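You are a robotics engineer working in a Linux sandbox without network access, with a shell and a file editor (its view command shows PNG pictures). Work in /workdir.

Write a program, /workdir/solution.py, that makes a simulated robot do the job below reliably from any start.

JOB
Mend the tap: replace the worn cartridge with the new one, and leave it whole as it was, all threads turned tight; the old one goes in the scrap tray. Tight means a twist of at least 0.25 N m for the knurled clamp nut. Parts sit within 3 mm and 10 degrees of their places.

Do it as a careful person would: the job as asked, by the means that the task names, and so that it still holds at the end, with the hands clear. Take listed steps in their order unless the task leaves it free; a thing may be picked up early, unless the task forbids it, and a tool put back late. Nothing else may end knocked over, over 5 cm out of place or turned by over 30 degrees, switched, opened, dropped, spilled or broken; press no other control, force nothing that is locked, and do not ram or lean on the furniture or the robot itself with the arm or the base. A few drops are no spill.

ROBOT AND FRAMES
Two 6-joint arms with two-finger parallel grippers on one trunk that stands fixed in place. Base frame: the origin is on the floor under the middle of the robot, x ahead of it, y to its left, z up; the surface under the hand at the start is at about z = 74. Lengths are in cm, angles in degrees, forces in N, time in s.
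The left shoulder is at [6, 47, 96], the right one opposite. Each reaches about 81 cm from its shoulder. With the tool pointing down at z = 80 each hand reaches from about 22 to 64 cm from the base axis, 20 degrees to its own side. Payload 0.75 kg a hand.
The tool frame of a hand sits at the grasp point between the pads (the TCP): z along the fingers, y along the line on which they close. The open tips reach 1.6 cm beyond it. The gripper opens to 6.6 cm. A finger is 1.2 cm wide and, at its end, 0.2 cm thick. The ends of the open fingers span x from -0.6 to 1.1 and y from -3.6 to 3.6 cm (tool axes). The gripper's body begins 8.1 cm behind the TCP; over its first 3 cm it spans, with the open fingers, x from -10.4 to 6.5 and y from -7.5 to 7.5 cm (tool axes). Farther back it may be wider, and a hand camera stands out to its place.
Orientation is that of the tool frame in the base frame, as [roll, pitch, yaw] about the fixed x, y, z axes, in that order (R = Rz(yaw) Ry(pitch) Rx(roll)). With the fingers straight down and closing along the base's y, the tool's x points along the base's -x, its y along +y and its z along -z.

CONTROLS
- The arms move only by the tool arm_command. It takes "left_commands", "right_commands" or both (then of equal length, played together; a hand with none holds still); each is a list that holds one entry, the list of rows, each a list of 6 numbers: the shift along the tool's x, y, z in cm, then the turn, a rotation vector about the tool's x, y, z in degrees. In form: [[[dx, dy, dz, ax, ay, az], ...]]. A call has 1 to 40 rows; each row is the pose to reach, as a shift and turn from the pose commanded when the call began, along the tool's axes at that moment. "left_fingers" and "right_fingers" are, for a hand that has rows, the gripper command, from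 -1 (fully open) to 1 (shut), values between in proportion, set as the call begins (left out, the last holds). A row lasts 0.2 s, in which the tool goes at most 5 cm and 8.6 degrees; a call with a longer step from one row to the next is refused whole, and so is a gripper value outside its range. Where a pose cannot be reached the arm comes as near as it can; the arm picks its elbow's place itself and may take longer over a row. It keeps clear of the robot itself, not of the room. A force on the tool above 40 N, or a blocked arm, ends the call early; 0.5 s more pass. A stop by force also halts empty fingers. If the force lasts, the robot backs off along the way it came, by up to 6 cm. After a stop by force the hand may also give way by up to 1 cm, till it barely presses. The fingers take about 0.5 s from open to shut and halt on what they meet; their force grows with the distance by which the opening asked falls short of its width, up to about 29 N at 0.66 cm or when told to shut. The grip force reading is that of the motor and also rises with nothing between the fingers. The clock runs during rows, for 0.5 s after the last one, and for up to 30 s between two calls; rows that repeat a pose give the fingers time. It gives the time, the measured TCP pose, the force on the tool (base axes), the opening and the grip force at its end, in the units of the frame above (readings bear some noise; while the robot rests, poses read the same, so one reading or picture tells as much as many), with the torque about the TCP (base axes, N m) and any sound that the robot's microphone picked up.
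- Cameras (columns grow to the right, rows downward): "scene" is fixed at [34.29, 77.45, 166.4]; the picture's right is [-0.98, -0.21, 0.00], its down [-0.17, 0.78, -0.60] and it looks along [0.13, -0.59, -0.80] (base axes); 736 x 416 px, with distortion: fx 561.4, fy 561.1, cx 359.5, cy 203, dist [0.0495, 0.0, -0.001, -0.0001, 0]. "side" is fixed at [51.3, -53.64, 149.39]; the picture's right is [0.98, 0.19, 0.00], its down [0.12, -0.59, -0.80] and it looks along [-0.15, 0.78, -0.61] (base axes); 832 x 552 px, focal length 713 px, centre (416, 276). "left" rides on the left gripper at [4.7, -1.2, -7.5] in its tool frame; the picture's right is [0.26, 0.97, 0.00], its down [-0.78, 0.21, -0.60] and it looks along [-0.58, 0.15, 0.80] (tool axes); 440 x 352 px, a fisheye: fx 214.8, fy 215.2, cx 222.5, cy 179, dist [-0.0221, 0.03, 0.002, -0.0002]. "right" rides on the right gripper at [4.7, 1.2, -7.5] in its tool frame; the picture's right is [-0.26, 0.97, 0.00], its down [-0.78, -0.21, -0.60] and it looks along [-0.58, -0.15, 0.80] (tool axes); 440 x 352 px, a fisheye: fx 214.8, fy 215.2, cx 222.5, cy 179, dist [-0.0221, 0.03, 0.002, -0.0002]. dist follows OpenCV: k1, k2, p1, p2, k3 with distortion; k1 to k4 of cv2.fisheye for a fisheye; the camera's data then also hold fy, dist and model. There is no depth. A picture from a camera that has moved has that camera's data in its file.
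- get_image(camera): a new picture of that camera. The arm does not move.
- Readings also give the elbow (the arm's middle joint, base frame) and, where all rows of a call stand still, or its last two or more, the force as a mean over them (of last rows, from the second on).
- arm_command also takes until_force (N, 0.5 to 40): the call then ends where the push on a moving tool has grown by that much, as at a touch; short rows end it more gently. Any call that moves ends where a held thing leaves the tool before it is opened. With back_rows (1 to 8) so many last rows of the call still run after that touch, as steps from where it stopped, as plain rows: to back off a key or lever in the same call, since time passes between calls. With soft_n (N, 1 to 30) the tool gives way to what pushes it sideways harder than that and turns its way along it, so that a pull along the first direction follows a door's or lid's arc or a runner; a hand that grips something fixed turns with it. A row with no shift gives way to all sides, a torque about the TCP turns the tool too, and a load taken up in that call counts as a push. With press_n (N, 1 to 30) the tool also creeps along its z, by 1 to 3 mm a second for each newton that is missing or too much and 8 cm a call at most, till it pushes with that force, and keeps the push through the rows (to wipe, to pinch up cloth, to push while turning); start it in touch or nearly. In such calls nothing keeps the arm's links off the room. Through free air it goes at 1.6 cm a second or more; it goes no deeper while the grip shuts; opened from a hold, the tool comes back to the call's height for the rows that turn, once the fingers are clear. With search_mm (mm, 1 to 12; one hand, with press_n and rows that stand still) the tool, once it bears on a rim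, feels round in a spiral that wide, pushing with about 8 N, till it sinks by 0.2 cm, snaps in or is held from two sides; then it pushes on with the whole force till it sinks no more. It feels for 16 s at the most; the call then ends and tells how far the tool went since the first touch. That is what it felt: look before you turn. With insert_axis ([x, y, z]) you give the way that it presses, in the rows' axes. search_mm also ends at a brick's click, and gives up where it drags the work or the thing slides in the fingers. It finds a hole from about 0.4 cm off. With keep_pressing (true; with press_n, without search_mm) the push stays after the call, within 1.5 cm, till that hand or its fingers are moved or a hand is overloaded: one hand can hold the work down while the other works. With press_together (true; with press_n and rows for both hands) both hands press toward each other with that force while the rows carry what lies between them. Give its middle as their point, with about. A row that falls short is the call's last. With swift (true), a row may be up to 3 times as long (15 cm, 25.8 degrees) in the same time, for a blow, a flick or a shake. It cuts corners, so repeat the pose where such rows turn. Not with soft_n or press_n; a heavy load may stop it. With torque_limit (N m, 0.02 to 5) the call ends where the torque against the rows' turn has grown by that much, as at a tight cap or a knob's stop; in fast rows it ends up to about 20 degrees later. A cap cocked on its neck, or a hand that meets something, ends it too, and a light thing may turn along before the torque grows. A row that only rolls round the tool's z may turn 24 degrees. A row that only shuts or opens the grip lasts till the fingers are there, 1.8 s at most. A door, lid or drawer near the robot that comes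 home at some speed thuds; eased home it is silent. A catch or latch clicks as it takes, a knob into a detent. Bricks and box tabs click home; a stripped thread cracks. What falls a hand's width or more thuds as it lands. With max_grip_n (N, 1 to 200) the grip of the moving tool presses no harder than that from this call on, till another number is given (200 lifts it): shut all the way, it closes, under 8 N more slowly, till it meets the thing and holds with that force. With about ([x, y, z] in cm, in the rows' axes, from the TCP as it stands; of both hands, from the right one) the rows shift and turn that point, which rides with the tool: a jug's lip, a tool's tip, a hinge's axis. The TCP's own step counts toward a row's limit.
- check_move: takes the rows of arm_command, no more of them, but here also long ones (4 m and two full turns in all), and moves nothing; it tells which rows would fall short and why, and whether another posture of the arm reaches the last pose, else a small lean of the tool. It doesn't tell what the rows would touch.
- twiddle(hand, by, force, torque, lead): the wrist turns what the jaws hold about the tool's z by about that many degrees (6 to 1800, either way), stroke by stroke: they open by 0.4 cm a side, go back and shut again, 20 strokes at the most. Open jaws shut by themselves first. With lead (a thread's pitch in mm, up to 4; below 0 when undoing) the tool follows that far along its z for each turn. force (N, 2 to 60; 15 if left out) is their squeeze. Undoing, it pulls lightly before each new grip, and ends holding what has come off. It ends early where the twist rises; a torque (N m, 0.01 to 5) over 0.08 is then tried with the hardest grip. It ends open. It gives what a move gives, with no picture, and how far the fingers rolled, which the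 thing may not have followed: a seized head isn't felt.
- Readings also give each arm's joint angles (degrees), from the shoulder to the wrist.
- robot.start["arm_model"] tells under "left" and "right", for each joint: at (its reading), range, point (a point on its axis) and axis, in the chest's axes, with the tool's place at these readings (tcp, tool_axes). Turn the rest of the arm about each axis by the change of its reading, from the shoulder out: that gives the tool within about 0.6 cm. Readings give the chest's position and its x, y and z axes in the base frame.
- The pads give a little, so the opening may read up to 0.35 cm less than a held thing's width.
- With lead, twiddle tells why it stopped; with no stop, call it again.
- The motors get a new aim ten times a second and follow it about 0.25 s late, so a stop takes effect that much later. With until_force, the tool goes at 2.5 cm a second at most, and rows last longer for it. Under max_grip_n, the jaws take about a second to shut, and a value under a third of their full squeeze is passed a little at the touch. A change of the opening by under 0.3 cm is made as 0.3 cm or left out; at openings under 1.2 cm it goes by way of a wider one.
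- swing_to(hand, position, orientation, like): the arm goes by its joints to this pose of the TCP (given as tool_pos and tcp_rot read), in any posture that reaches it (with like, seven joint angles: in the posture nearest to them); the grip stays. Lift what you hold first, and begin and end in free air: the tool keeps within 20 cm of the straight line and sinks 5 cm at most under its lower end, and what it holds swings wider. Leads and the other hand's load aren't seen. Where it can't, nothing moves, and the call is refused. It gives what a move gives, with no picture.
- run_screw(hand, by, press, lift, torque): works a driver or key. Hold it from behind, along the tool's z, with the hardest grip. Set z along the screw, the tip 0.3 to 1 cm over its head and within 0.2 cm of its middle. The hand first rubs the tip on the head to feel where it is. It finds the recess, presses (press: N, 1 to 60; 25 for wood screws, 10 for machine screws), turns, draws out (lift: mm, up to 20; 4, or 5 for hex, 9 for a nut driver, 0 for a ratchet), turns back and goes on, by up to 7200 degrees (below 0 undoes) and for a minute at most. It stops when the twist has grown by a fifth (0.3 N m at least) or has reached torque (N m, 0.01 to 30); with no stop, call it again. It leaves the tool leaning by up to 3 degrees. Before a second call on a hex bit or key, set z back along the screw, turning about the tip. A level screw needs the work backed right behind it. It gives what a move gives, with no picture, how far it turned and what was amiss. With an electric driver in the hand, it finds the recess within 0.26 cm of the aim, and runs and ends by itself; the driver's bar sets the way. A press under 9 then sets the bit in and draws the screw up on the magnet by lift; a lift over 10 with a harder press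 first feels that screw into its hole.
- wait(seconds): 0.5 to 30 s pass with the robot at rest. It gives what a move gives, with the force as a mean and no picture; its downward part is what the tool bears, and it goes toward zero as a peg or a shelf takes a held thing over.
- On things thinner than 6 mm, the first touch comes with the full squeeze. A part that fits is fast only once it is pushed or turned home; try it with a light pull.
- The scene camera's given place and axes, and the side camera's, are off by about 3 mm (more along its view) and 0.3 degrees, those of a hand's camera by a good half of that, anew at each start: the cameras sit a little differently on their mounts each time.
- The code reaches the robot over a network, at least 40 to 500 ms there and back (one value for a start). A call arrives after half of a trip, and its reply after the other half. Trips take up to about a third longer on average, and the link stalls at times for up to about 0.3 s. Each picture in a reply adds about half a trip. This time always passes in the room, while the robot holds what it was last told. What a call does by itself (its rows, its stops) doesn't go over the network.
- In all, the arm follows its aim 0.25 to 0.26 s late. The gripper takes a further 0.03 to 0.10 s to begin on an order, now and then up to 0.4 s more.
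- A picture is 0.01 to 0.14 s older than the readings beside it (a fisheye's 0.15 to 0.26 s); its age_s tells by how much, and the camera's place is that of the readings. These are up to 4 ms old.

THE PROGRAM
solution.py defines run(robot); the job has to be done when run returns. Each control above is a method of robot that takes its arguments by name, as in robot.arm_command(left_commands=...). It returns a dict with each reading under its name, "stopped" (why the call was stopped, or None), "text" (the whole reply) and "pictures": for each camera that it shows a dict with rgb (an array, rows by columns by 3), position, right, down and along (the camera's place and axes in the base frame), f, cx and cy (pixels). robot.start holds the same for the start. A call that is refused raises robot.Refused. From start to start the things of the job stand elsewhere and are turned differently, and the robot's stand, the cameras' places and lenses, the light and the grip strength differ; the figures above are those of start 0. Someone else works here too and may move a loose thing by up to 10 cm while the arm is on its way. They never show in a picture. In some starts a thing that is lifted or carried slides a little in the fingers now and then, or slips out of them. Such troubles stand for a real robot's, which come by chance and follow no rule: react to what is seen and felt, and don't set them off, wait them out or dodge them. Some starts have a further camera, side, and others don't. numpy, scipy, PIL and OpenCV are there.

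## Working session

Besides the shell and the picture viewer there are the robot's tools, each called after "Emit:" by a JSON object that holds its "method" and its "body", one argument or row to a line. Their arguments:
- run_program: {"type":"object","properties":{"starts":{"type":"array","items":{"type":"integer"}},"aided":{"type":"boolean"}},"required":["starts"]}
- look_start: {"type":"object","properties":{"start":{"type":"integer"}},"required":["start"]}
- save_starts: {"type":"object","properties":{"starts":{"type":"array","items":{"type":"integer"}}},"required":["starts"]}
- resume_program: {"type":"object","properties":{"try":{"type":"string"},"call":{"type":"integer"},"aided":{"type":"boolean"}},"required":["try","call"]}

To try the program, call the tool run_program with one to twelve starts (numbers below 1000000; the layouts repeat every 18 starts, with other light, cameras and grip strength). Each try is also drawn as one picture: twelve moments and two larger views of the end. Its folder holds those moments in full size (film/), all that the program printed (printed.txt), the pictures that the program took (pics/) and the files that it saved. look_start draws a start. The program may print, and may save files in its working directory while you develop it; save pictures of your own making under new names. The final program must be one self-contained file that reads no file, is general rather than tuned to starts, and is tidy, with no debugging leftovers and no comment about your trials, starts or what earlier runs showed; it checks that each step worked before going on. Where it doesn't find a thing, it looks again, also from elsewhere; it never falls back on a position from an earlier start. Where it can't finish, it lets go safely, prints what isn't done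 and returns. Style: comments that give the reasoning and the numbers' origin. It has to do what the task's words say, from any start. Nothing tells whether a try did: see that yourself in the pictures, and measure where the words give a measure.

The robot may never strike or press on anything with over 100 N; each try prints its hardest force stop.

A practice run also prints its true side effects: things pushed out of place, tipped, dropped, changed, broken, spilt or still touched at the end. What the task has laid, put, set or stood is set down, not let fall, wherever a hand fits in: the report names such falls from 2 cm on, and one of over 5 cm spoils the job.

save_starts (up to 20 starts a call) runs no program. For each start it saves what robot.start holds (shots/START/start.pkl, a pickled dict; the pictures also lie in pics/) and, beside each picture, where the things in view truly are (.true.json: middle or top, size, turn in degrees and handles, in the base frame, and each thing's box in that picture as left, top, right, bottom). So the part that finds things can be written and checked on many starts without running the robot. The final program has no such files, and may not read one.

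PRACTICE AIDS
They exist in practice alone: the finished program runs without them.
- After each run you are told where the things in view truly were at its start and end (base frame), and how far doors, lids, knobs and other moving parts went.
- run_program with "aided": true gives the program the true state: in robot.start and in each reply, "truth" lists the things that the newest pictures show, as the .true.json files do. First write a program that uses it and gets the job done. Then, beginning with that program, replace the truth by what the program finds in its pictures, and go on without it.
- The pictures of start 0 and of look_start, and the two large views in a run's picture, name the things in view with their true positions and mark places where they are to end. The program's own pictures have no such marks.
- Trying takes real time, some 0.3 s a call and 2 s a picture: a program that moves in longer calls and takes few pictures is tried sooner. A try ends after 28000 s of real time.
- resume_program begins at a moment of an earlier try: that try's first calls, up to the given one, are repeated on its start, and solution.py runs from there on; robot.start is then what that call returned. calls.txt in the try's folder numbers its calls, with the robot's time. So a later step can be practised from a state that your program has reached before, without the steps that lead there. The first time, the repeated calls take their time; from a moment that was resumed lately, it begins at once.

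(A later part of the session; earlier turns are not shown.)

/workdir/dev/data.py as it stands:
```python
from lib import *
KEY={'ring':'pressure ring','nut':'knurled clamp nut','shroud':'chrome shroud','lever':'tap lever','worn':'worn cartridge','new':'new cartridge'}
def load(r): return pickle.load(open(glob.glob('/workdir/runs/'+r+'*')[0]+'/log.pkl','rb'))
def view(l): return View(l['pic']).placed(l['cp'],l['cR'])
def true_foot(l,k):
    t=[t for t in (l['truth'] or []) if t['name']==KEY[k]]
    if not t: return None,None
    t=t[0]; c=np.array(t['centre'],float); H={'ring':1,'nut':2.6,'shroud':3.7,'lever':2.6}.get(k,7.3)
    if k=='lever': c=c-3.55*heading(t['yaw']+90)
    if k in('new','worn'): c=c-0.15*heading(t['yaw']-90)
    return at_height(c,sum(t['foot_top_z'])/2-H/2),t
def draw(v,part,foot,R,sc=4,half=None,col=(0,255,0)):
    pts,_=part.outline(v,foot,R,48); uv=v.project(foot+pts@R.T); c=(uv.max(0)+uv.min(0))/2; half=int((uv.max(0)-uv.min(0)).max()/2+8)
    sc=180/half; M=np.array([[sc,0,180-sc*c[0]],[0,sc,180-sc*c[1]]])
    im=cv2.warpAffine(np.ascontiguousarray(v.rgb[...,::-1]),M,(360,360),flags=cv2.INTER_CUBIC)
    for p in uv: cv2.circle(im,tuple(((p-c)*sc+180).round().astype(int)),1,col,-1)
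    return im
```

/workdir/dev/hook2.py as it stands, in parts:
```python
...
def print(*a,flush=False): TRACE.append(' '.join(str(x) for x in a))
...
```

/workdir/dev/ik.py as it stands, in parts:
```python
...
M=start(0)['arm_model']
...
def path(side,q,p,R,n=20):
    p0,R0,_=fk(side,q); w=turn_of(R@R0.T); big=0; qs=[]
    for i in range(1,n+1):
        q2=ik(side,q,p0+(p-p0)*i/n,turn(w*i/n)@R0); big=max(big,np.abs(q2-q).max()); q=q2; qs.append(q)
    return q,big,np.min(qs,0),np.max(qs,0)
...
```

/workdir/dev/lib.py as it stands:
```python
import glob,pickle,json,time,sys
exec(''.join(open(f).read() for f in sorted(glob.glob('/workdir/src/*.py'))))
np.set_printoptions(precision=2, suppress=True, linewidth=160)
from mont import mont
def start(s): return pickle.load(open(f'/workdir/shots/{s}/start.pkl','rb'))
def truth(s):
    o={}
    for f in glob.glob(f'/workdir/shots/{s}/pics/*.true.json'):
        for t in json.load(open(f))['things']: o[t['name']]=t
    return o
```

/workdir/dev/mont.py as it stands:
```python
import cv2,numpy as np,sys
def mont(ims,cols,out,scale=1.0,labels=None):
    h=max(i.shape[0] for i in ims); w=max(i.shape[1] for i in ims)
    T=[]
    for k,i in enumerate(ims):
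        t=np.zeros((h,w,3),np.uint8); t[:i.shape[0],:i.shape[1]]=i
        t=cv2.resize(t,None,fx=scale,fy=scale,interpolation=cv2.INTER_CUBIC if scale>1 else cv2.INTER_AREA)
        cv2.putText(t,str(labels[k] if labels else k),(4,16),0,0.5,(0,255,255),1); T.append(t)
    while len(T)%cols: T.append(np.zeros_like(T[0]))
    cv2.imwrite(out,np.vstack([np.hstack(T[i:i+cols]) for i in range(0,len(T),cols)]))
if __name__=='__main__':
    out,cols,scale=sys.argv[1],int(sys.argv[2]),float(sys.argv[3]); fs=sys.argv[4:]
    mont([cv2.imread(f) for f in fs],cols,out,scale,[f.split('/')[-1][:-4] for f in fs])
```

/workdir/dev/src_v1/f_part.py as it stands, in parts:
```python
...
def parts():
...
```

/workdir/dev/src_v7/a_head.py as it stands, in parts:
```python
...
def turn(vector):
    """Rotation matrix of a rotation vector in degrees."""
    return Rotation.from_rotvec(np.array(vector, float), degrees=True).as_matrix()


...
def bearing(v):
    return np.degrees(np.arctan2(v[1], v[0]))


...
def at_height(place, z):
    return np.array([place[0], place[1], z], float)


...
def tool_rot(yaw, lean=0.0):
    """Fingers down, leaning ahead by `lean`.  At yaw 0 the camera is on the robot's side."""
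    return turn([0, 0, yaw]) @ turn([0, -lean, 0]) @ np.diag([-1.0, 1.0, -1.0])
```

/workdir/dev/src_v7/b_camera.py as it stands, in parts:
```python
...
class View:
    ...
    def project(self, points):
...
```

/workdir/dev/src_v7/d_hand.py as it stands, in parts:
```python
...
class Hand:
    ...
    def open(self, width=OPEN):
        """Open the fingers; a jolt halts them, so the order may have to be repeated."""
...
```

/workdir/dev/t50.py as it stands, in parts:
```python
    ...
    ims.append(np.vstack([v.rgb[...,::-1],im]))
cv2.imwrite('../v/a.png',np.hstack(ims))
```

View /workdir/v/b.png

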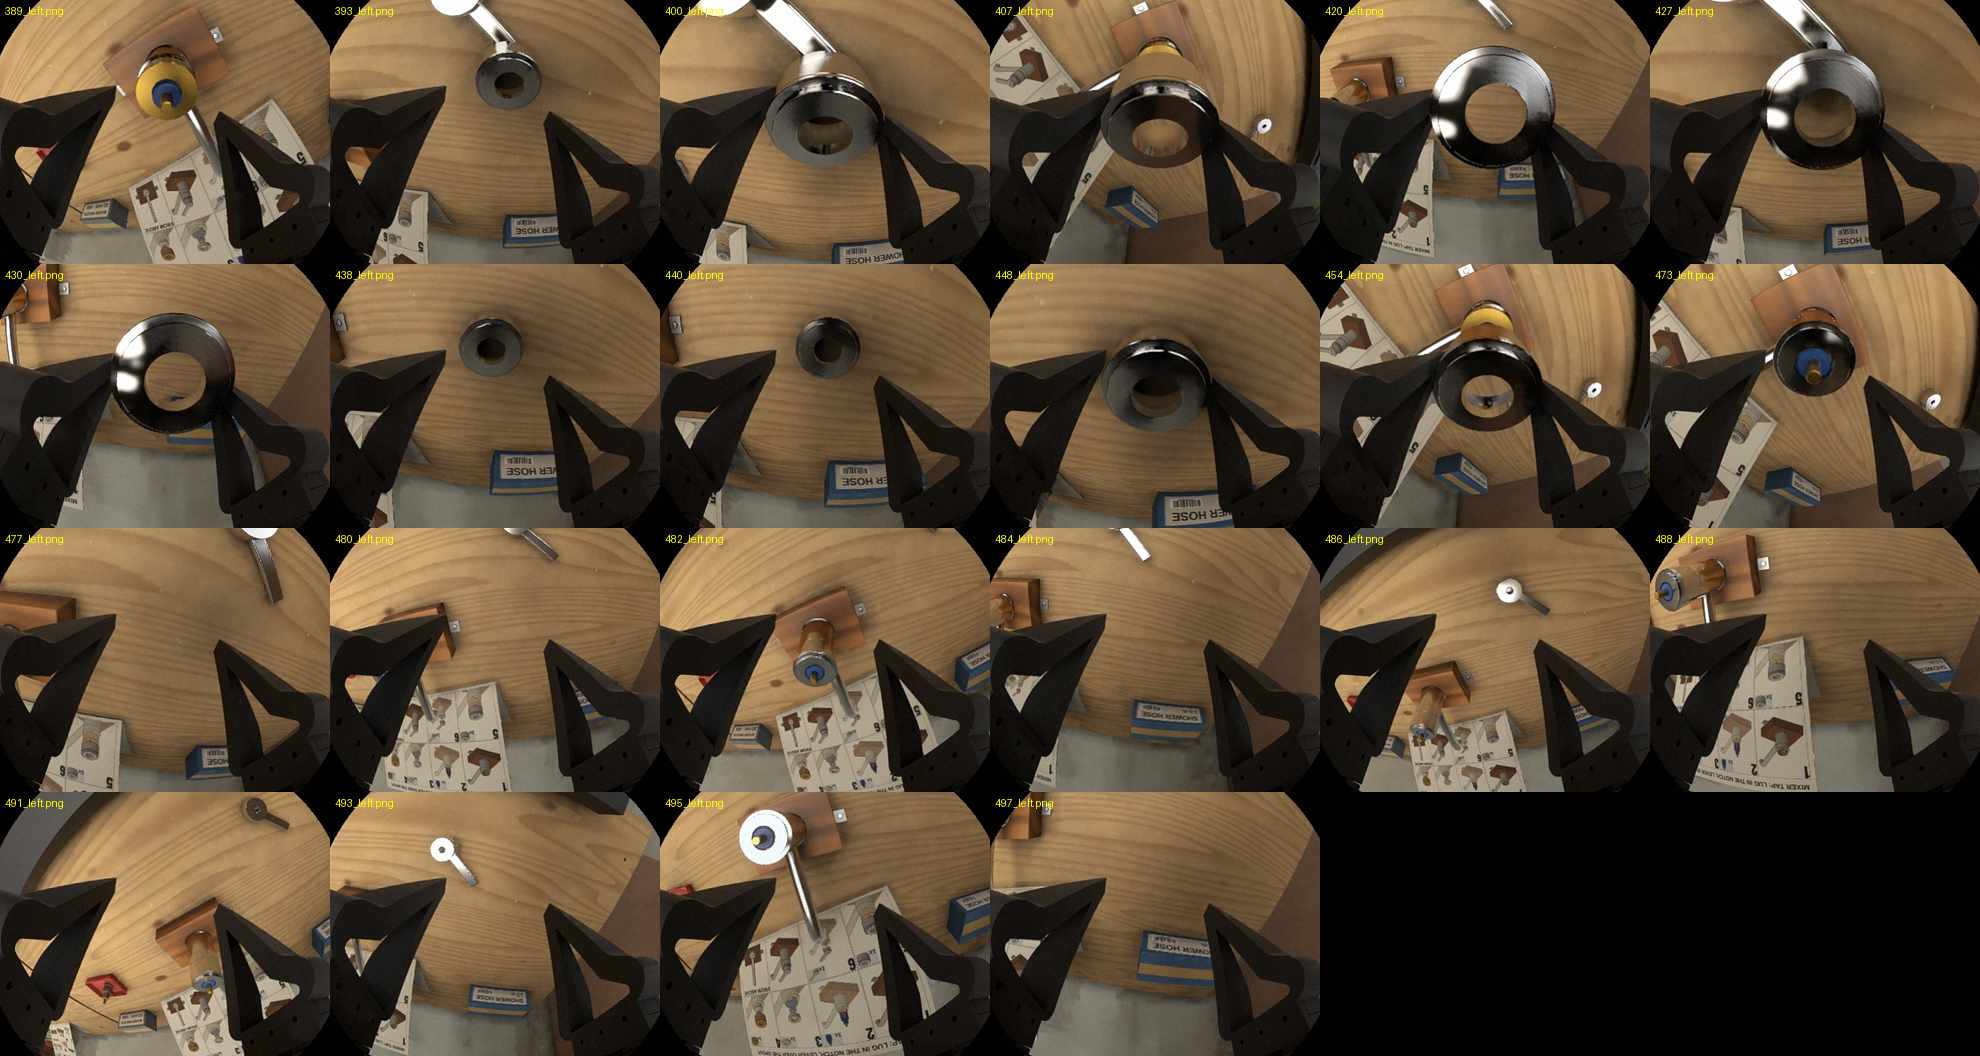

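```bash
cd /workdir/dev
cat kin.py ik.py ed.py | head -90; python3 -c "
from lib import *
s=start(0); m=s['arm_model']
for k in m:
    print(k); print(m[k] if not isinstance(m[k],dict) else '\n'.join(str((a,b)) for a,b in m[k].items()))
" | cut -c1-1500
```

```text
from cam import *
def fk(m,q):
    R=np.eye(3); t=np.zeros(3); ax=[]; pt=[]
    for j in range(7):
        a=np.array(m['axis'][j]); p=np.array(m['point'][j])+[0,0,96]
        if not a.any(): continue
        ax.append(R@a); pt.append(R@p+t)
        Q=rv(a*(q[j]-m['at'][j])); t=t+R@(p-Q@p); R=R@Q
    p=R@(np.array(m['tcp'])+[0,0,96])+t
    J=np.array([np.r_[np.cross(a,p-o)*np.pi/180,a] for a,o in zip(ax,pt)]).T
    return p,R@np.array(m['tool_axes']).T,J
from lib import *
M=start(0)['arm_model']
def fk(side,q):
    m=M[side]; R=np.eye(3); t=np.zeros(3); pts=[]
    for a,p,q0,qq in zip(m['axis'],m['point'],m['at'],q):
        a=np.array(a); p=np.array(p); pts.append(R@p+t+[0,0,96])
        r=turn(a*(qq-q0)); t=t+R@(p-r@p); R=R@r
    return R@m['tcp']+t+[0,0,96],R@np.array(m['tool_axes']).T,pts
def ik(side,q,p,R):
    def f(x):
        a,B,_=fk(side,x); return np.r_[a-p,turn_of(B@R.T)/5,(x-q)*1e-3]
    return least_squares(f,q).x
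def path(side,q,p,R,n=20):
    p0,R0,_=fk(side,q); w=turn_of(R@R0.T); big=0; qs=[]
    for i in range(1,n+1):
        q2=ik(side,q,p0+(p-p0)*i/n,turn(w*i/n)@R0); big=max(big,np.abs(q2-q).max()); q=q2; qs.append(q)
    return q,big,np.min(qs,0),np.max(qs,0)
if __name__=='__main__':
  sh=np.array([6,47,96.])
  for place in ([36,8,76.5],[40,20,76.5],[44,40,76.5]):
    place=np.array(place); az=bearing(place-sh)
    for off in (40,-40,25,):
        print(place,'r %.0f'%apart(place,sh),'off',off)
        q=np.array(M['left']['at']); q,*_=path('left',q,at_height(place,96),tool_rot(az))
        w=wrap(off+180); q[6]=w
        for name,p,R in (('up',at_height(place,96),tool_rot(az+off+180)),('lean',at_height(place,96),tool_rot(az+off+180,-35)),('down',place,tool_rot(az+off+180,-35)),('rise',at_height(place,96),tool_rot(az+off+180,-35)),('roll',None,None),('lean55',at_height(place,96),tool_rot(az+off,55)),('stand',place+3*UP,tool_rot(az+off,55))):
            if p is None: q[6]+=off-w; print('  roll',q.round()); continue
            q,big,lo,hi=path('left',q,p,R); print('  ',name,q.round(),'step %.0f'%big,lo[4:].round(),hi[4:].round())
def edit(p,*pairs):
    p='/workdir/src/'+p; s=open(p).read()
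    for a,b in pairs:
        assert s.count(a)==1,(p,s.count(a),a)
        s=s.replace(a,b)
    open(p,'w').write(s)
left
('at', [37.19, -5.4, 0.01, 79.44, -0.06, 106.81, 37.05])
('range', [[-175.0, 175.0], [-104.0, 70.0], [0.0, 0.0], [2.0, 178.0], [-175.0, 175.0], [-105.0, 126.0], [-175.0, 175.0]])
('point', [[6.0, 47.0, -4.81], [6.0, 47.0, 0.0], [6.0, 47.0, 0.0], [8.47, 45.12, 30.43], [23.79, 33.5, 35.93], [31.45, 27.69, 38.67], [31.34, 27.79, 28.2]])
('axis', [[0.0, 0.0, -1.0], [0.6044, 0.7967, 0.0], [0.0, 0.0, 0.0], [0.6044, 0.7967, 0.0], [-0.766, 0.5811, -0.2749], [0.6042, 0.7968, 0.0011], [0.0112, -0.0099, 0.9999]])
('slides', [False, False, False, False, False, False, False])
('tcp', [31.24, 27.89, 18.7])
('tool_axes', [[-0.9999, 0.0012, 0.0104], [0.0013, 1.0, 0.0099], [-0.0104, 0.0099, -0.9999]])
right
('at', [62.8, 32.62, 0.0, 41.46, -0.01, 106.87, 62.58])
('range', [[-175.0, 175.0], [-104.0, 70.0], [0.0, 0.0], [2.0, 178.0], [-175.0, 175.0], [-105.0, 126.0], [-175.0, 175.0]])
('point', [[6.0, -47.0, -4.8], [6.0, -47.0, 0.0], [6.0, -47.0, 0.0], [15.69, -28.16, 22.06], [24.48, -11.05, 27.54], [28.87, -2.5, 30.29], [28.79, -2.65, 19.81]])
('axis', [[0.0, 0.0, 1.0], [-0.8894, 0.4571, 0.0], [0.0, 0.0, 0.0], [-0.8894, 0.4571, 0.0], [0.4396, 0.8553, 0.2742], [-0.8894, 0.4572, -0.0001], [-0.0075, -0.0149, -0.9999]])
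('slides', [False, False, False, False, False, False, False])
('tcp', [28.73, -2.79, 10.31])
('tool_axes', [[-1.0, -0.0029, 0.0067], [-0.003, 0.9999, -0.0148], [-0.0067, -0.0149, -0.9999]])
```

```bash
cd /workdir/dev && cat > t51.py <<'EOF'
from ik import *
for Mx,Mz in ((30,97),(36,100),(26,100),(30,106)):
  print('M',Mx,Mz)
  for side,sg in (('left',1),('right',-1)):
    sh=np.array([6,47*sg,96.]); Mp=np.array([Mx,0,Mz]); d=-90*sg
    def go(name,p0,yaw0,steps):
        q=np.array(M[side]['at']); q,*_=path(side,q,p0,tool_rot(bearing(p0-sh))); q,*_=path(side,q,p0,tool_rot(yaw0))
        for p,R in steps:
            q,big,lo,hi=path(side,q,p,R,30); print('  ',side,name,q.round(),'step %.0f'%big,lo[4:].round(),hi[4:].round())
    go('giver',Mp,d,[(Mp,tool_rot(d,90))])
    if side=='right' : continue
    for roll in (90,-90):
      for lean in (0,25,-25):
        R=tool_rot(d,90)@turn([0,0,roll])@turn([0,lean,0]); p=Mp-10*R[:,2]
        go('taker %d %d'%(roll,lean),at_height(p,Mz+3),d,[(p,R),(Mp,R)])
EOF
python3 t51.py
```

```text
M 30 97
   left giver [  48.   25.    0.  118.  132.   63. -153.] step 8 [   1.   32. -153.] [132.  87. -28.]
   left taker 90 0 [  35.   17.    0.  133.  122.   73. -245.] step 28 [  -2.   12. -245.] [128.  80. -35.]
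   left taker 90 0 [  48.   25.    0.  118.  132.   63. -243.] step 1 [ 122.   63. -245.] [ 132.   73. -243.]
   left taker 90 25 [  60.   10.    0.  147. -185.   67.   92.] step 18 [-185.   18.  -30.] [-2. 79. 92.]
   left taker 90 25 [  62.   21.    0.  126. -184.   56.   92.] step 1 [-185.   56.   92.] [-184.   66.   92.]
   left taker 90 -25 [  28.   31.    0.  104.   92.   88. -226.] step 12 [   0.   34. -226.] [ 95.  88. -40.]
   left taker 90 -25 [  42.   34.    0.  100.  102.   78. -225.] step 0 [  93.   78. -226.] [ 102.   87. -225.]
   left taker -90 0 [ 35.  17.   0. 133. 121.  73. -65.] step 5 [  3.  64. -65.] [121.  83. -32.]
   left taker -90 0 [ 48.  25.   0. 118. 132.  63. -63.] step 1 [122.  63. -65.] [132.  73. -63.]
   left taker -90 25 [ 28.  31.   0. 104.  92.  88. -46.] step 3 [  3.  84. -46.] [ 92.  88. -35.]
   left taker -90 25 [ 42.  34.   0. 100. 102.  78. -45.] step 0 [ 93.  78. -46.] [102.  87. -45.]
   left taker -90 -25 [ 60.  10.   0. 147. 175.  67. -88.] step 9 [  3.  40. -88.] [175.  80. -24.]
   left taker -90 -25 [ 62.  21.   0. 126. 176.  56. -88.] step 1 [175.  56. -88.] [176.  66. -88.]
   right giver [  48.   25.   -0.  118.  132.   63. -153.] step 8 [   1.   32. -153.] [132.  87. -28.]
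M 36 100
   left giver [ 42. 120.   0. -85.  54.  67. -28.] step 19 [  2.  67. -32.] [ 54. 123. -20.]
   left taker 90 0 [  30.   18.    0.  121.  113.   71. -233.] step 16 [  -0.   22. -233.] [114.  89. -41.]
   left taker 90 0 [  42.   26.    0.  107.  122.   61. -231.] step 1 [ 114.   61. -233.] [ 122.   71. -231.]
   left taker 90 25 [  49.    7.    0.  139. -199.   58.  100.] step 41 [-199.    8.  -41.] [ -1.  87. 102.]
   left taker 90 25 [  53.   20.    0.  118. -196.   49.  100.] step 1 [-199.   49.  100.] [-196.   58.  100.]
   left taker 90 -25 [  25.   36.    0.   89.   90.   90. -214.] step 10 [   1.   43. -214.] [ 90.  94. -45.]
   left taker 90 -25 [  37.   37.    0.   86.   97.   80. -214.] step 0 [  90.   80. -214.] [  97.   90. -214.]
   left taker -90 0 [ 30.  18.   0. 121. 113.  71. -53.] step 5 [  3.  69. -53.] [113.  93. -33.]
   left taker -90 0 [ 42.  26.   0. 107. 121.  61. -51.] step 1 [114.  61. -53.] [121.  71. -51.]
   left taker -90 25 [ 25.  36.   0.  89.  90.  90. -34.] step 3 [  3.  90. -41.] [ 90. 102. -30.]
   left taker -90 25 [ 37.  37.   0.  86.  97.  80. -33.] step 0 [ 90.  80. -34.] [ 97.  90. -33.]
   left taker -90 -25 [ 49.   7.   0. 139. 161.  58. -80.] step 8 [  3.  45. -80.] [161.  89. -27.]
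   left taker -90 -25 [ 53.  20.   0. 118. 164.  49. -79.] step 1 [161.  49. -80.] [164.  58. -79.]
   right giver [ 42. 120.  -0. -85.  54.  67. -28.] step 19 [  2.  67. -32.] [ 54. 123. -20.]
M 26 100
   left giver [  53.   17.    0.  123.  136.   59. -154.] step 9 [   1.   29. -154.] [136.  89. -24.]
   left taker 90 0 [  40.    7.    0.  139.  125.   69. -243.] step 33 [  -5.    9. -243.] [130.  84. -30.]
   left taker 90 0 [  54.   17.    0.  123.  136.   59. -244.] step 1 [ 126.   59. -244.] [ 136.   69. -243.]
   left taker 90 25 [  70.    0.    0.  150. -174.   60.   87.] step 13 [-174.   24.  -24.] [-2. 84. 87.]
   left taker 90 25 [  68.   14.    0.  129. -176.   52.   87.] step 1 [-176.   52.   87.] [-175.   60.   87.]
   left taker 90 -25 [  31.   23.    0.  113.   94.   86. -226.] step 12 [   0.   33. -226.] [ 97.  86. -36.]
   left taker 90 -25 [  45.   26.    0.  107.  104.   75. -225.] step 0 [  95.   75. -226.] [ 104.   85. -225.]
   left taker -90 0 [ 40.   7.   0. 139. 125.  69. -63.] step 5 [  3.  61. -63.] [125.  86. -26.]
   left taker -90 0 [ 53.  17.   0. 123. 136.  59. -64.] step 1 [126.  59. -64.] [136.  69. -63.]
   left taker -90 25 [ 31.  23.   0. 112.  94.  86. -46.] step 3 [  3.  82. -46.] [ 94.  90. -31.]
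   left taker -90 25 [ 45.  26.   0. 107. 104.  75. -45.] step 0 [ 95.  75. -46.] [104.  85. -45.]
   left taker -90 -25 [ 70.   0.   0. 150. 185.  60. -93.] step 10 [  3.  34. -93.] [185.  84. -17.]
   left taker -90 -25 [ 68.  14.   0. 129. 184.  52. -92.] step 1 [184.  52. -93.] [185.  60. -92.]
   right giver [  54.   17.   -0.  123.  136.   59. -154.] step 9 [   1.   29. -154.] [136.  89. -24.]
M 30 106
   left giver [ 48. 114.   0. -92.  44.  74. -15.] step 19 [  2.  74. -27.] [ 44. 130. -11.]
   left taker 90 0 [  35.    2.    0.  130.  115.   64. -227.] step 17 [  -2.   21. -227.] [115.  97. -35.]
   left taker 90 0 [  48.   12.    0.  115.  124.   53. -229.] step 1 [ 116.   53. -229.] [ 124.   64. -227.]
   left taker 90 25 [  60.   -9.    0.  143. -187.   44.   95.] step 22 [-187.   14.  -34.] [-2. 97. 95.]
   left taker 90 25 [  62.    7.    0.  122. -185.   40.   94.] step 1 [-187.   40.   94.] [-185.   43.   95.]
   left taker 90 -25 [  28.   21.    0.  101.   92.   87. -212.] step 10 [   0.   45. -212.] [ 92. 101. -40.]
   left taker 90 -25 [  42.   24.    0.   97.   99.   76. -211.] step 0 [  92.   76. -212.] [  99.   87. -211.]
   left taker -90 0 [ 35.   2.   0. 129. 115.  64. -47.] step 5 [  3.  64. -47.] [115. 101. -24.]
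   left taker -90 0 [ 48.  12.   0. 115. 124.  53. -49.] step 1 [115.  53. -49.] [124.  64. -47.]
   left taker -90 25 [ 28.  21.   0. 101.  92.  87. -32.] step 3 [  3.  87. -35.] [ 92. 107. -25.]
   left taker -90 25 [ 42.  24.   0.  96.  99.  76. -31.] step 0 [ 92.  76. -32.] [ 99.  87. -31.]
   left taker -90 -25 [ 60.  -9.   0. 143. 173.  43. -85.] step 11 [  3.  34. -85.] [173.  98. -17.]
   left taker -90 -25 [ 62.   7.   0. 122. 175.  39. -86.] step 1 [173.  39. -86.] [175.  43. -85.]
   right giver [ 48. 114.   0. -92.  44.  74. -15.] step 19 [  2.  74. -27.] [ 44. 130. -11.]
```

```bash
cd /workdir/dev
cat > t52.py <<'EOF'
from data import *
items=[]
for f in sorted(glob.glob('/workdir/runs/041*/log.pkl')):
    L=pickle.load(open(f,'rb')); st=f.split('start')[1].split('/')[0]
    for i,l in enumerate(L):
        if not l['tag'].startswith('drop'): continue
        k={'lever':'lever','shroud':'shroud','clamp':'nut','pressure':'ring'}[l['tag'].split()[1]]
        t=[t for t in (l['truth'] or []) if t['name']==KEY[k]]
        if not t: continue
        t=t[0]; l=dict(l); l['k']=k; l['t']=t; l['id']=f'{st}/{i}'; l['truth']=l['truth']; items.append(l)
        v=view(l); c=np.array(t['centre']); print(l['id'],k,'tilt',t['tilt'],'yaw',t['yaw'],c,t['foot_top_z'],'dist %.1f'%np.linalg.norm(c-v.p),'uv',v.project(c).round(),'score %.2f'%l['score'])
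pickle.dump(items,open('drops.pkl','wb'))
print(t)
EOF
python3 t52.py | grep -v "tilt 0" | cut -c1-150
```

```text
0/10 lever tilt 90 yaw -174.0 [46.8 40.4 75.6] [72.8, 78.5] dist 32.7 uv [192. 147.] score 0.97
0/28 nut tilt 180 yaw -80.0 [44.8 45.2 75.3] [74.0, 76.6] dist 34.1 uv [224. 158.] score 0.96
0/29 nut tilt 180 yaw -80.0 [44.8 45.2 75.3] [74.0, 76.6] dist 29.2 uv [167.  64.] score 0.95
0/30 nut tilt 180 yaw -80.0 [44.8 45.2 75.3] [74.0, 76.6] dist 28.5 uv [224.  66.] score 0.95
0/31 nut tilt 180 yaw -80.0 [44.8 45.2 75.3] [74.0, 76.6] dist 28.2 uv [204.  73.] score 0.96
0/32 nut tilt 180 yaw -80.0 [44.8 45.2 75.3] [74.0, 76.6] dist 15.4 uv [236.  59.] score 0.92
0/33 nut tilt 180 yaw -80.0 [44.8 45.2 75.3] [74.0, 76.6] dist 17.8 uv [209. 158.] score 0.95
0/34 nut tilt 180 yaw -80.0 [44.8 45.2 75.3] [74.0, 76.6] dist 16.0 uv [220. 104.] score 0.93
0/35 nut tilt 180 yaw -80.0 [44.8 45.2 75.3] [74.0, 76.6] dist 15.9 uv [222. 107.] score 0.94
1/7 lever tilt 180 yaw 128.0 [51.1 33.3 75.3] [74.0, 76.6] dist 32.2 uv [185. 135.] score 0.97
1/8 lever tilt 180 yaw 128.0 [51.1 33.3 75.3] [74.0, 76.6] dist 28.8 uv [213.  64.] score 0.96
1/9 lever tilt 180 yaw 128.0 [51.1 33.3 75.3] [74.0, 76.6] dist 28.2 uv [201.  72.] score 0.96
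1/10 lever tilt 180 yaw 128.0 [51.1 33.3 75.3] [74.0, 76.6] dist 29.0 uv [186.  38.] score 0.94
1/11 lever tilt 180 yaw 128.0 [51.1 33.3 75.3] [74.0, 76.6] dist 16.4 uv [177.  75.] score 0.92
1/12 lever tilt 180 yaw 128.0 [51.1 33.3 75.3] [74.0, 76.6] dist 15.5 uv [179.  85.] score 0.93
1/13 lever tilt 180 yaw 128.0 [51.1 33.3 75.3] [74.0, 76.6] dist 15.5 uv [172.  89.] score 0.92
1/15 shroud tilt 90 yaw 75.0 [60.1 32.4 76.8] [73.1, 80.5] dist 37.3 uv [169. 197.] score 0.96
1/16 shroud tilt 90 yaw 75.0 [60.1 32.4 76.8] [73.1, 80.5] dist 30.6 uv [211. 144.] score 0.95
1/17 shroud tilt 90 yaw 75.0 [60.1 32.4 76.8] [73.1, 80.5] dist 27.7 uv [195.  70.] score 0.91
1/18 shroud tilt 90 yaw 75.0 [60.1 32.4 76.8] [73.1, 80.5] dist 27.8 uv [222.  80.] score 0.92
10/7 lever tilt 180 yaw -140.0 [31.2 39.3 75.3] [74.0, 76.6] dist 29.1 uv [245.  39.] score 0.96
10/8 lever tilt 180 yaw -140.0 [31.2 39.3 75.3] [74.0, 76.6] dist 29.0 uv [179.  89.] score 0.94
10/9 lever tilt 180 yaw -140.0 [31.2 39.3 75.3] [74.0, 76.6] dist 28.9 uv [200.  91.] score 0.94
10/10 lever tilt 180 yaw -140.0 [31.2 39.3 75.3] [74.0, 76.6] dist 29.0 uv [186.  84.] score 0.95
10/11 lever tilt 180 yaw -140.0 [31.2 39.3 75.3] [74.0, 76.6] dist 15.9 uv [197. 106.] score 0.94
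10/12 lever tilt 180 yaw -140.0 [31.2 39.3 75.3] [74.0, 76.6] dist 15.8 uv [187. 116.] score 0.94
10/13 lever tilt 180 yaw -140.0 [31.2 39.3 75.3] [74.0, 76.6] dist 17.1 uv [215. 151.] score 0.95
10/14 lever tilt 180 yaw -140.0 [31.2 39.3 75.3] [74.0, 76.6] dist 16.2 uv [173. 115.] score 0.93
2/7 lever tilt 90 yaw 48.0 [36.6 25.1 75.6] [72.8, 78.5] dist 34.9 uv [93. 80.] score 0.97
3/10 lever tilt 180 yaw -126.0 [32.9 45.5 75.3] [74.0, 76.6] dist 29.7 uv [263.  39.] score 0.93
3/11 lever tilt 180 yaw -126.0 [32.9 45.5 75.3] [74.0, 76.6] dist 31.8 uv [175. 138.] score 0.90
3/12 lever tilt 180 yaw -126.0 [32.9 45.5 75.3] [74.0, 76.6] dist 32.3 uv [230. 153.] score 0.90
3/13 lever tilt 180 yaw -126.0 [32.9 45.5 75.3] [74.0, 76.6] dist 29.1 uv [211. 105.] score 0.91
3/14 lever tilt 180 yaw -126.0 [32.9 45.5 75.3] [74.0, 76.6] dist 16.6 uv [158. 122.] score 0.92
3/15 lever tilt 180 yaw -126.0 [32.9 45.5 75.3] [74.0, 76.6] dist 16.3 uv [174. 130.] score 0.92
3/16 lever tilt 180 yaw -126.0 [32.9 45.5 75.3] [74.0, 76.6] dist 16.5 uv [193. 136.] score 0.90
3/17 lever tilt 180 yaw -126.0 [32.9 45.5 75.3] [74.0, 76.6] dist 16.4 uv [182. 126.] score 0.92
3/22 shroud tilt 180 yaw -152.0 [29.1 54.2 75.9] [74.0, 77.7] dist 33.1 uv [344.  19.] score 0.93
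3/23 shroud tilt 180 yaw -152.0 [29.1 54.2 75.9] [74.0, 77.7] dist 28.0 uv [243.  30.] score 0.93
3/24 shroud tilt 180 yaw -152.0 [29.1 54.2 75.9] [74.0, 77.7] dist 27.6 uv [222.  75.] score 0.92
3/25 shroud tilt 180 yaw -152.0 [29.1 54.2 75.9] [74.0, 77.7] dist 27.8 uv [217.  84.] score 0.92
3/26 shroud tilt 180 yaw -152.0 [29.1 54.2 75.9] [74.0, 77.7] dist 14.7 uv [223.  96.] score 0.91
3/27 shroud tilt 180 yaw -152.0 [29.1 54.2 75.9] [74.0, 77.7] dist 14.8 uv [228. 105.] score 0.92
3/28 shroud tilt 180 yaw -152.0 [29.1 54.2 75.9] [74.0, 77.7] dist 14.8 uv [219. 105.] score 0.89
3/29 shroud tilt 180 yaw -152.0 [29.1 54.2 75.9] [74.0, 77.7] dist 14.9 uv [225. 110.] score 0.90
3/35 nut tilt 134 yaw 134.0 [36.9 47.  76.7] [73.3, 80.1] dist 29.0 uv [293.  69.] score 0.93
3/36 nut tilt 134 yaw 134.0 [36.9 47.  76.7] [73.3, 80.1] dist 27.4 uv [198.  96.] score 0.91
3/37 nut tilt 134 yaw 134.0 [36.9 47.  76.7] [73.3, 80.1] dist 28.0 uv [163.  72.] score 0.92
3/38 nut tilt 134 yaw 134.0 [36.9 47.  76.7] [73.3, 80.1] dist 26.6 uv [207.  68.] score 0.91
3/39 nut tilt 134 yaw 134.0 [36.9 47.  76.7] [73.3, 80.1] dist 15.0 uv [302. 106.] score 0.90
3/40 nut tilt 134 yaw 134.0 [36.9 47.  76.7] [73.3, 80.1] dist 15.0 uv [228. 144.] score 0.90
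3/41 nut tilt 134 yaw 134.0 [36.9 47.  76.7] [73.3, 80.1] dist 14.2 uv [232. 108.] score 0.89
3/42 nut tilt 134 yaw 134.0 [36.9 47.  76.7] [73.3, 80.1] dist 14.3 uv [227. 106.] score 0.92
3/44 ring tilt 180 yaw 50.0 [35.7 31.6 74.5] [74.0, 75.0] dist 30.3 uv [178.  64.] score 0.92
3/45 ring tilt 180 yaw 50.0 [35.7 31.6 74.5] [74.0, 75.0] dist 29.0 uv [216.  72.] score 0.92
3/46 ring tilt 180 yaw 50.0 [35.7 31.6 74.5] [74.0, 75.0] dist 29.6 uv [253.  82.] score 0.92
3/47 ring tilt 180 yaw 50.0 [35.7 31.6 74.5] [74.0, 75.0] dist 29.1 uv [237.  44.] score 0.93
3/48 ring tilt 180 yaw 50.0 [35.7 31.6 74.5] [74.0, 75.0] dist 17.7 uv [235. 145.] score 0.90
3/49 ring tilt 180 yaw 50.0 [35.7 31.6 74.5] [74.0, 75.0] dist 16.3 uv [230.  99.] score 0.90
3/50 ring tilt 180 yaw 50.0 [35.7 31.6 74.5] [74.0, 75.0] dist 16.2 uv [228. 100.] score 0.92
4/15 shroud tilt 90 yaw -77.0 [59.3 44.6 76.8] [73.8, 79.8] dist 35.3 uv [236. 186.] score 0.97
4/16 shroud tilt 90 yaw -77.0 [59.3 44.6 76.8] [73.8, 79.8] dist 28.5 uv [248. 104.] score 0.97
4/17 shroud tilt 90 yaw -77.0 [59.3 44.6 76.8] [73.8, 79.8] dist 27.3 uv [228.  51.] score 0.96
4/18 shroud tilt 90 yaw -77.0 [59.3 44.6 76.8] [73.8, 79.8] dist 27.3 uv [168.  58.] score 0.95
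4/19 shroud tilt 90 yaw -77.0 [59.3 44.6 76.8] [73.8, 79.8] dist 16.9 uv [237.  64.] score 0.93
4/20 shroud tilt 90 yaw -77.0 [59.3 44.6 76.8] [73.8, 79.8] dist 16.6 uv [240.  51.] score 0.88
4/21 shroud tilt 90 yaw -77.0 [59.3 44.6 76.8] [73.8, 79.8] dist 17.0 uv [235.  93.] score 0.96
4/22 shroud tilt 90 yaw -77.0 [59.3 44.6 76.8] [73.8, 79.8] dist 16.8 uv [216.  87.] score 0.93
4/25 nut tilt 180 yaw 104.0 [45.3 46.2 75.3] [74.0, 76.6] dist 30.4 uv [257. 100.] score 0.97
4/26 nut tilt 180 yaw 104.0 [45.3 46.2 75.3] [74.0, 76.6] dist 29.4 uv [242. 111.] score 0.97
4/27 nut tilt 180 yaw 104.0 [45.3 46.2 75.3] [74.0, 76.6] dist 30.9 uv [247. 135.] score 0.97
4/28 nut tilt 180 yaw 104.0 [45.3 46.2 75.3] [74.0, 76.6] dist 28.4 uv [205.  31.] score 0.95
4/29 nut tilt 180 yaw 104.0 [45.3 46.2 75.3] [74.0, 76.6] dist 15.4 uv [215.  60.] score 0.94
4/30 nut tilt 180 yaw 104.0 [45.3 46.2 75.3] [74.0, 76.6] dist 16.2 uv [210. 116.] score 0.97
4/31 nut tilt 180 yaw 104.0 [45.3 46.2 75.3] [74.0, 76.6] dist 15.7 uv [222. 111.] score 0.91
4/32 nut tilt 180 yaw 104.0 [45.3 46.2 75.3] [74.0, 76.6] dist 15.6 uv [224. 117.] score 0.90
5/7 lever tilt 180 yaw 91.0 [51.  27.7 75.3] [74.0, 76.6] dist 34.4 uv [195. 168.] score 0.95
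5/8 lever tilt 180 yaw 91.0 [51.  27.7 75.3] [74.0, 76.6] dist 29.1 uv [208.  56.] score 0.95
5/9 lever tilt 180 yaw 91.0 [51.  27.7 75.3] [74.0, 76.6] dist 29.0 uv [223.  50.] score 0.94
5/10 lever tilt 180 yaw 91.0 [51.  27.7 75.3] [74.0, 76.6] dist 29.0 uv [219.  45.] score 0.94
5/11 lever tilt 180 yaw 91.0 [51.  27.7 75.3] [74.0, 76.6] dist 15.8 uv [199.  59.] score 0.94
5/16 shroud tilt 90 yaw -95.0 [33.9 34.6 76.8] [73.2, 80.4] dist 27.7 uv [213.  64.] score 0.94
5/17 shroud tilt 90 yaw -95.0 [33.9 34.6 76.8] [73.2, 80.4] dist 27.3 uv [209.  80.] score 0.94
5/18 shroud tilt 90 yaw -95.0 [33.9 34.6 76.8] [73.2, 80.4] dist 29.4 uv [199. 129.] score 0.93
5/19 shroud tilt 90 yaw -95.0 [33.9 34.6 76.8] [73.2, 80.4] dist 29.5 uv [248. 130.] score 0.92
5/20 shroud tilt 90 yaw -95.0 [33.9 34.6 76.8] [73.2, 80.4] dist 14.2 uv [242.  72.] score 0.95
5/21 shroud tilt 90 yaw -95.0 [33.9 34.6 76.8] [73.2, 80.4] dist 13.7 uv [217.  63.] score 0.95
5/22 shroud tilt 90 yaw -95.0 [33.9 34.6 76.8] [73.2, 80.4] dist 14.6 uv [222. 112.] score 0.91
5/23 shroud tilt 90 yaw -95.0 [33.9 34.6 76.8] [73.2, 80.4] dist 14.5 uv [219. 121.] score 0.93
5/32 nut tilt 180 yaw -95.0 [36.9 38.1 75.3] [74.0, 76.6] dist 29.2 uv [216.  56.] score 0.96
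5/33 nut tilt 180 yaw -95.0 [36.9 38.1 75.3] [74.0, 76.6] dist 28.5 uv [222.  79.] score 0.95
5/34 nut tilt 180 yaw -95.0 [36.9 38.1 75.3] [74.0, 76.6] dist 29.0 uv [225.  90.] score 0.94
5/35 nut tilt 180 yaw -95.0 [36.9 38.1 75.3] [74.0, 76.6] dist 28.6 uv [239.  38.] score 0.95
5/36 nut tilt 180 yaw -95.0 [36.9 38.1 75.3] [74.0, 76.6] dist 16.6 uv [257. 119.] score 0.93
5/37 nut tilt 180 yaw -95.0 [36.9 38.1 75.3] [74.0, 76.6] dist 18.0 uv [223. 159.] score 0.93
5/38 nut tilt 180 yaw -95.0 [36.9 38.1 75.3] [74.0, 76.6] dist 16.1 uv [224. 108.] score 0.93
5/39 nut tilt 180 yaw -95.0 [36.9 38.1 75.3] [74.0, 76.6] dist 15.9 uv [222. 108.] score 0.94
6/10 lever tilt 180 yaw -87.0 [32.6 39.1 75.3] [74.0, 76.6] dist 28.9 uv [198.  34.] score 0.97
6/11 lever tilt 180 yaw -87.0 [32.6 39.1 75.3] [74.0, 76.6] dist 28.4 uv [199.  74.] score 0.96
6/12 lever tilt 180 yaw -87.0 [32.6 39.1 75.3] [74.0, 76.6] dist 29.1 uv [226. 102.] score 0.95
6/13 lever tilt 180 yaw -87.0 [32.6 39.1 75.3] [74.0, 76.6] dist 29.9 uv [242. 116.] score 0.95
6/14 lever tilt 180 yaw -87.0 [32.6 39.1 75.3] [74.0, 76.6] dist 15.6 uv [216. 108.] score 0.94
6/15 lever tilt 180 yaw -87.0 [32.6 39.1 75.3] [74.0, 76.6] dist 17.1 uv [209. 152.] score 0.94
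6/16 lever tilt 180 yaw -87.0 [32.6 39.1 75.3] [74.0, 76.6] dist 16.8 uv [220. 155.] score 0.93
6/17 lever tilt 180 yaw -87.0 [32.6 39.1 75.3] [74.0, 76.6] dist 16.7 uv [200. 145.] score 0.94
62/14 lever tilt 180 yaw -91.0 [30.1 27.2 75.3] [74.0, 76.6] dist 30.5 uv [154.  46.] score 0.96
62/15 lever tilt 180 yaw -91.0 [30.1 27.2 75.3] [74.0, 76.6] dist 28.7 uv [252.  64.] score 0.94
62/16 lever tilt 180 yaw -91.0 [30.1 27.2 75.3] [74.0, 76.6] dist 30.4 uv [229. 126.] score 0.94
62/17 lever tilt 180 yaw -91.0 [30.1 27.2 75.3] [74.0, 76.6] dist 30.3 uv [199. 120.] score 0.94
62/18 lever tilt 180 yaw -91.0 [30.1 27.2 75.3] [74.0, 76.6] dist 16.8 uv [273. 124.] score 0.94
62/19 lever tilt 180 yaw -91.0 [30.1 27.2 75.3] [74.0, 76.6] dist 17.4 uv [258. 148.] score 0.94
62/20 lever tilt 180 yaw -91.0 [30.1 27.2 75.3] [74.0, 76.6] dist 16.8 uv [253. 143.] score 0.95
62/21 lever tilt 180 yaw -91.0 [30.1 27.2 75.3] [74.0, 76.6] dist 16.8 uv [254. 143.] score 0.95
62/29 shroud tilt 180 yaw 20.0 [58.6 40.7 75.9] [74.0, 77.7] dist 38.2 uv [262. 197.] score 0.96
62/30 shroud tilt 180 yaw 20.0 [58.6 40.7 75.9] [74.0, 77.7] dist 28.3 uv [233.  62.] score 0.94
62/31 shroud tilt 180 yaw 20.0 [58.6 40.7 75.9] [74.0, 77.7] dist 30.0 uv [226. 138.] score 0.95
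62/32 shroud tilt 180 yaw 20.0 [58.6 40.7 75.9] [74.0, 77.7] dist 28.4 uv [218.  79.] score 0.96
62/33 shroud tilt 180 yaw 20.0 [58.6 40.7 75.9] [74.0, 77.7] dist 17.3 uv [190. 148.] score 0.89
62/34 shroud tilt 180 yaw 20.0 [58.6 40.7 75.9] [74.0, 77.7] dist 16.3 uv [215. 142.] score 0.89
62/35 shroud tilt 180 yaw 20.0 [58.6 40.7 75.9] [74.0, 77.7] dist 15.7 uv [224. 105.] score 0.95
62/36 shroud tilt 180 yaw 20.0 [58.6 40.7 75.9] [74.0, 77.7] dist 15.6 uv [222. 105.] score 0.90
63/18 shroud tilt 90 yaw -41.0 [47.3 36.4 76.8] [73.0, 80.6] dist 33.4 uv [169. 162.] score 0.97
63/19 shroud tilt 90 yaw -41.0 [47.3 36.4 76.8] [73.0, 80.6] dist 27.7 uv [272.  61.] score 0.95
63/20 shroud tilt 90 yaw -41.0 [47.3 36.4 76.8] [73.0, 80.6] dist 26.7 uv [224.  78.] score 0.95
63/21 shroud tilt 90 yaw -41.0 [47.3 36.4 76.8] [73.0, 80.6] dist 26.9 uv [225.  85.] score 0.96
63/22 shroud tilt 90 yaw -41.0 [47.3 36.4 76.8] [73.0, 80.6] dist 14.8 uv [227. 115.] score 0.91
63/23 shroud tilt 90 yaw -41.0 [47.3 36.4 76.8] [73.0, 80.6] dist 14.7 uv [216. 156.] score 0.95
63/24 shroud tilt 90 yaw -41.0 [47.3 36.4 76.8] [73.0, 80.6] dist 14.5 uv [223. 123.] score 0.94
63/25 shroud tilt 90 yaw -41.0 [47.3 36.4 76.8] [73.0, 80.6] dist 14.7 uv [223. 111.] score 0.95
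63/31 nut tilt 180 yaw 98.0 [32.1 55.3 75.3] [74.0, 76.6] dist 32.0 uv [309.  82.] score 0.96
63/32 nut tilt 180 yaw 98.0 [32.1 55.3 75.3] [74.0, 76.6] dist 28.7 uv [246.  26.] score 0.96
63/33 nut tilt 180 yaw 98.0 [32.1 55.3 75.3] [74.0, 76.6] dist 28.7 uv [230.  84.] score 0.95
63/34 nut tilt 180 yaw 98.0 [32.1 55.3 75.3] [74.0, 76.6] dist 28.9 uv [250.  85.] score 0.96
63/35 nut tilt 180 yaw 98.0 [32.1 55.3 75.3] [74.0, 76.6] dist 15.7 uv [225. 100.] score 0.96
63/36 nut tilt 180 yaw 98.0 [32.1 55.3 75.3] [74.0, 76.6] dist 15.5 uv [212. 106.] score 0.96
63/37 nut tilt 180 yaw 98.0 [32.1 55.3 75.3] [74.0, 76.6] dist 15.5 uv [218. 112.] score 0.96
63/38 nut tilt 180 yaw 98.0 [32.1 55.3 75.3] [74.0, 76.6] dist 15.9 uv [225. 109.] score 0.95
{'name': 'pressure ring', 'centre': [32.1, 49.8, 74.5], 'size': [3.7, 3.7, 1.0], 'yaw': -152.0, 'tilt': 0, 'foot_top_z': [74.0, 75.0]}
```

```bash
cd /workdir/dev && cat > t53.py <<'EOF'
from data import *
D={l['id']:l for l in pickle.load(open('drops.pkl','rb'))}
def crop(l,half,size=330):
    v=view(l); c=np.array(l['t']['centre']); uv=v.project(c); d=np.linalg.norm(c-v.p); h=half/d*215
    sc=size/2/h; M=np.array([[sc,0,size/2-sc*uv[0]],[0,sc,size/2-sc*uv[1]]]); im=cv2.warpAffine(np.ascontiguousarray(v.rgb[...,::-1]),M,(size,size),flags=cv2.INTER_CUBIC)
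    cv2.putText(im,l['id'],(2,14),0,.5,(0,255,255)); return im
if __name__=='__main__':
    rows=[[crop(D[i],7.5) for i in ('1/12','10/12','3/14','6/15','62/19')],
      [crop(D[i],7.5) for i in ('0/10','2/7')]+[crop(D[i],5) for i in ('3/40','3/41','3/27')],
      [crop(D[i],4.5) for i in ('62/33','62/35','0/33','4/31','63/35')],
      [crop(D[i],5) for i in ('4/21','5/22','63/22','63/23','5/20')]]
    cv2.imwrite('../v/a.png',np.vstack([np.hstack(r) for r in rows]))
EOF
python3 t53.py
```

```text
(no output)
```

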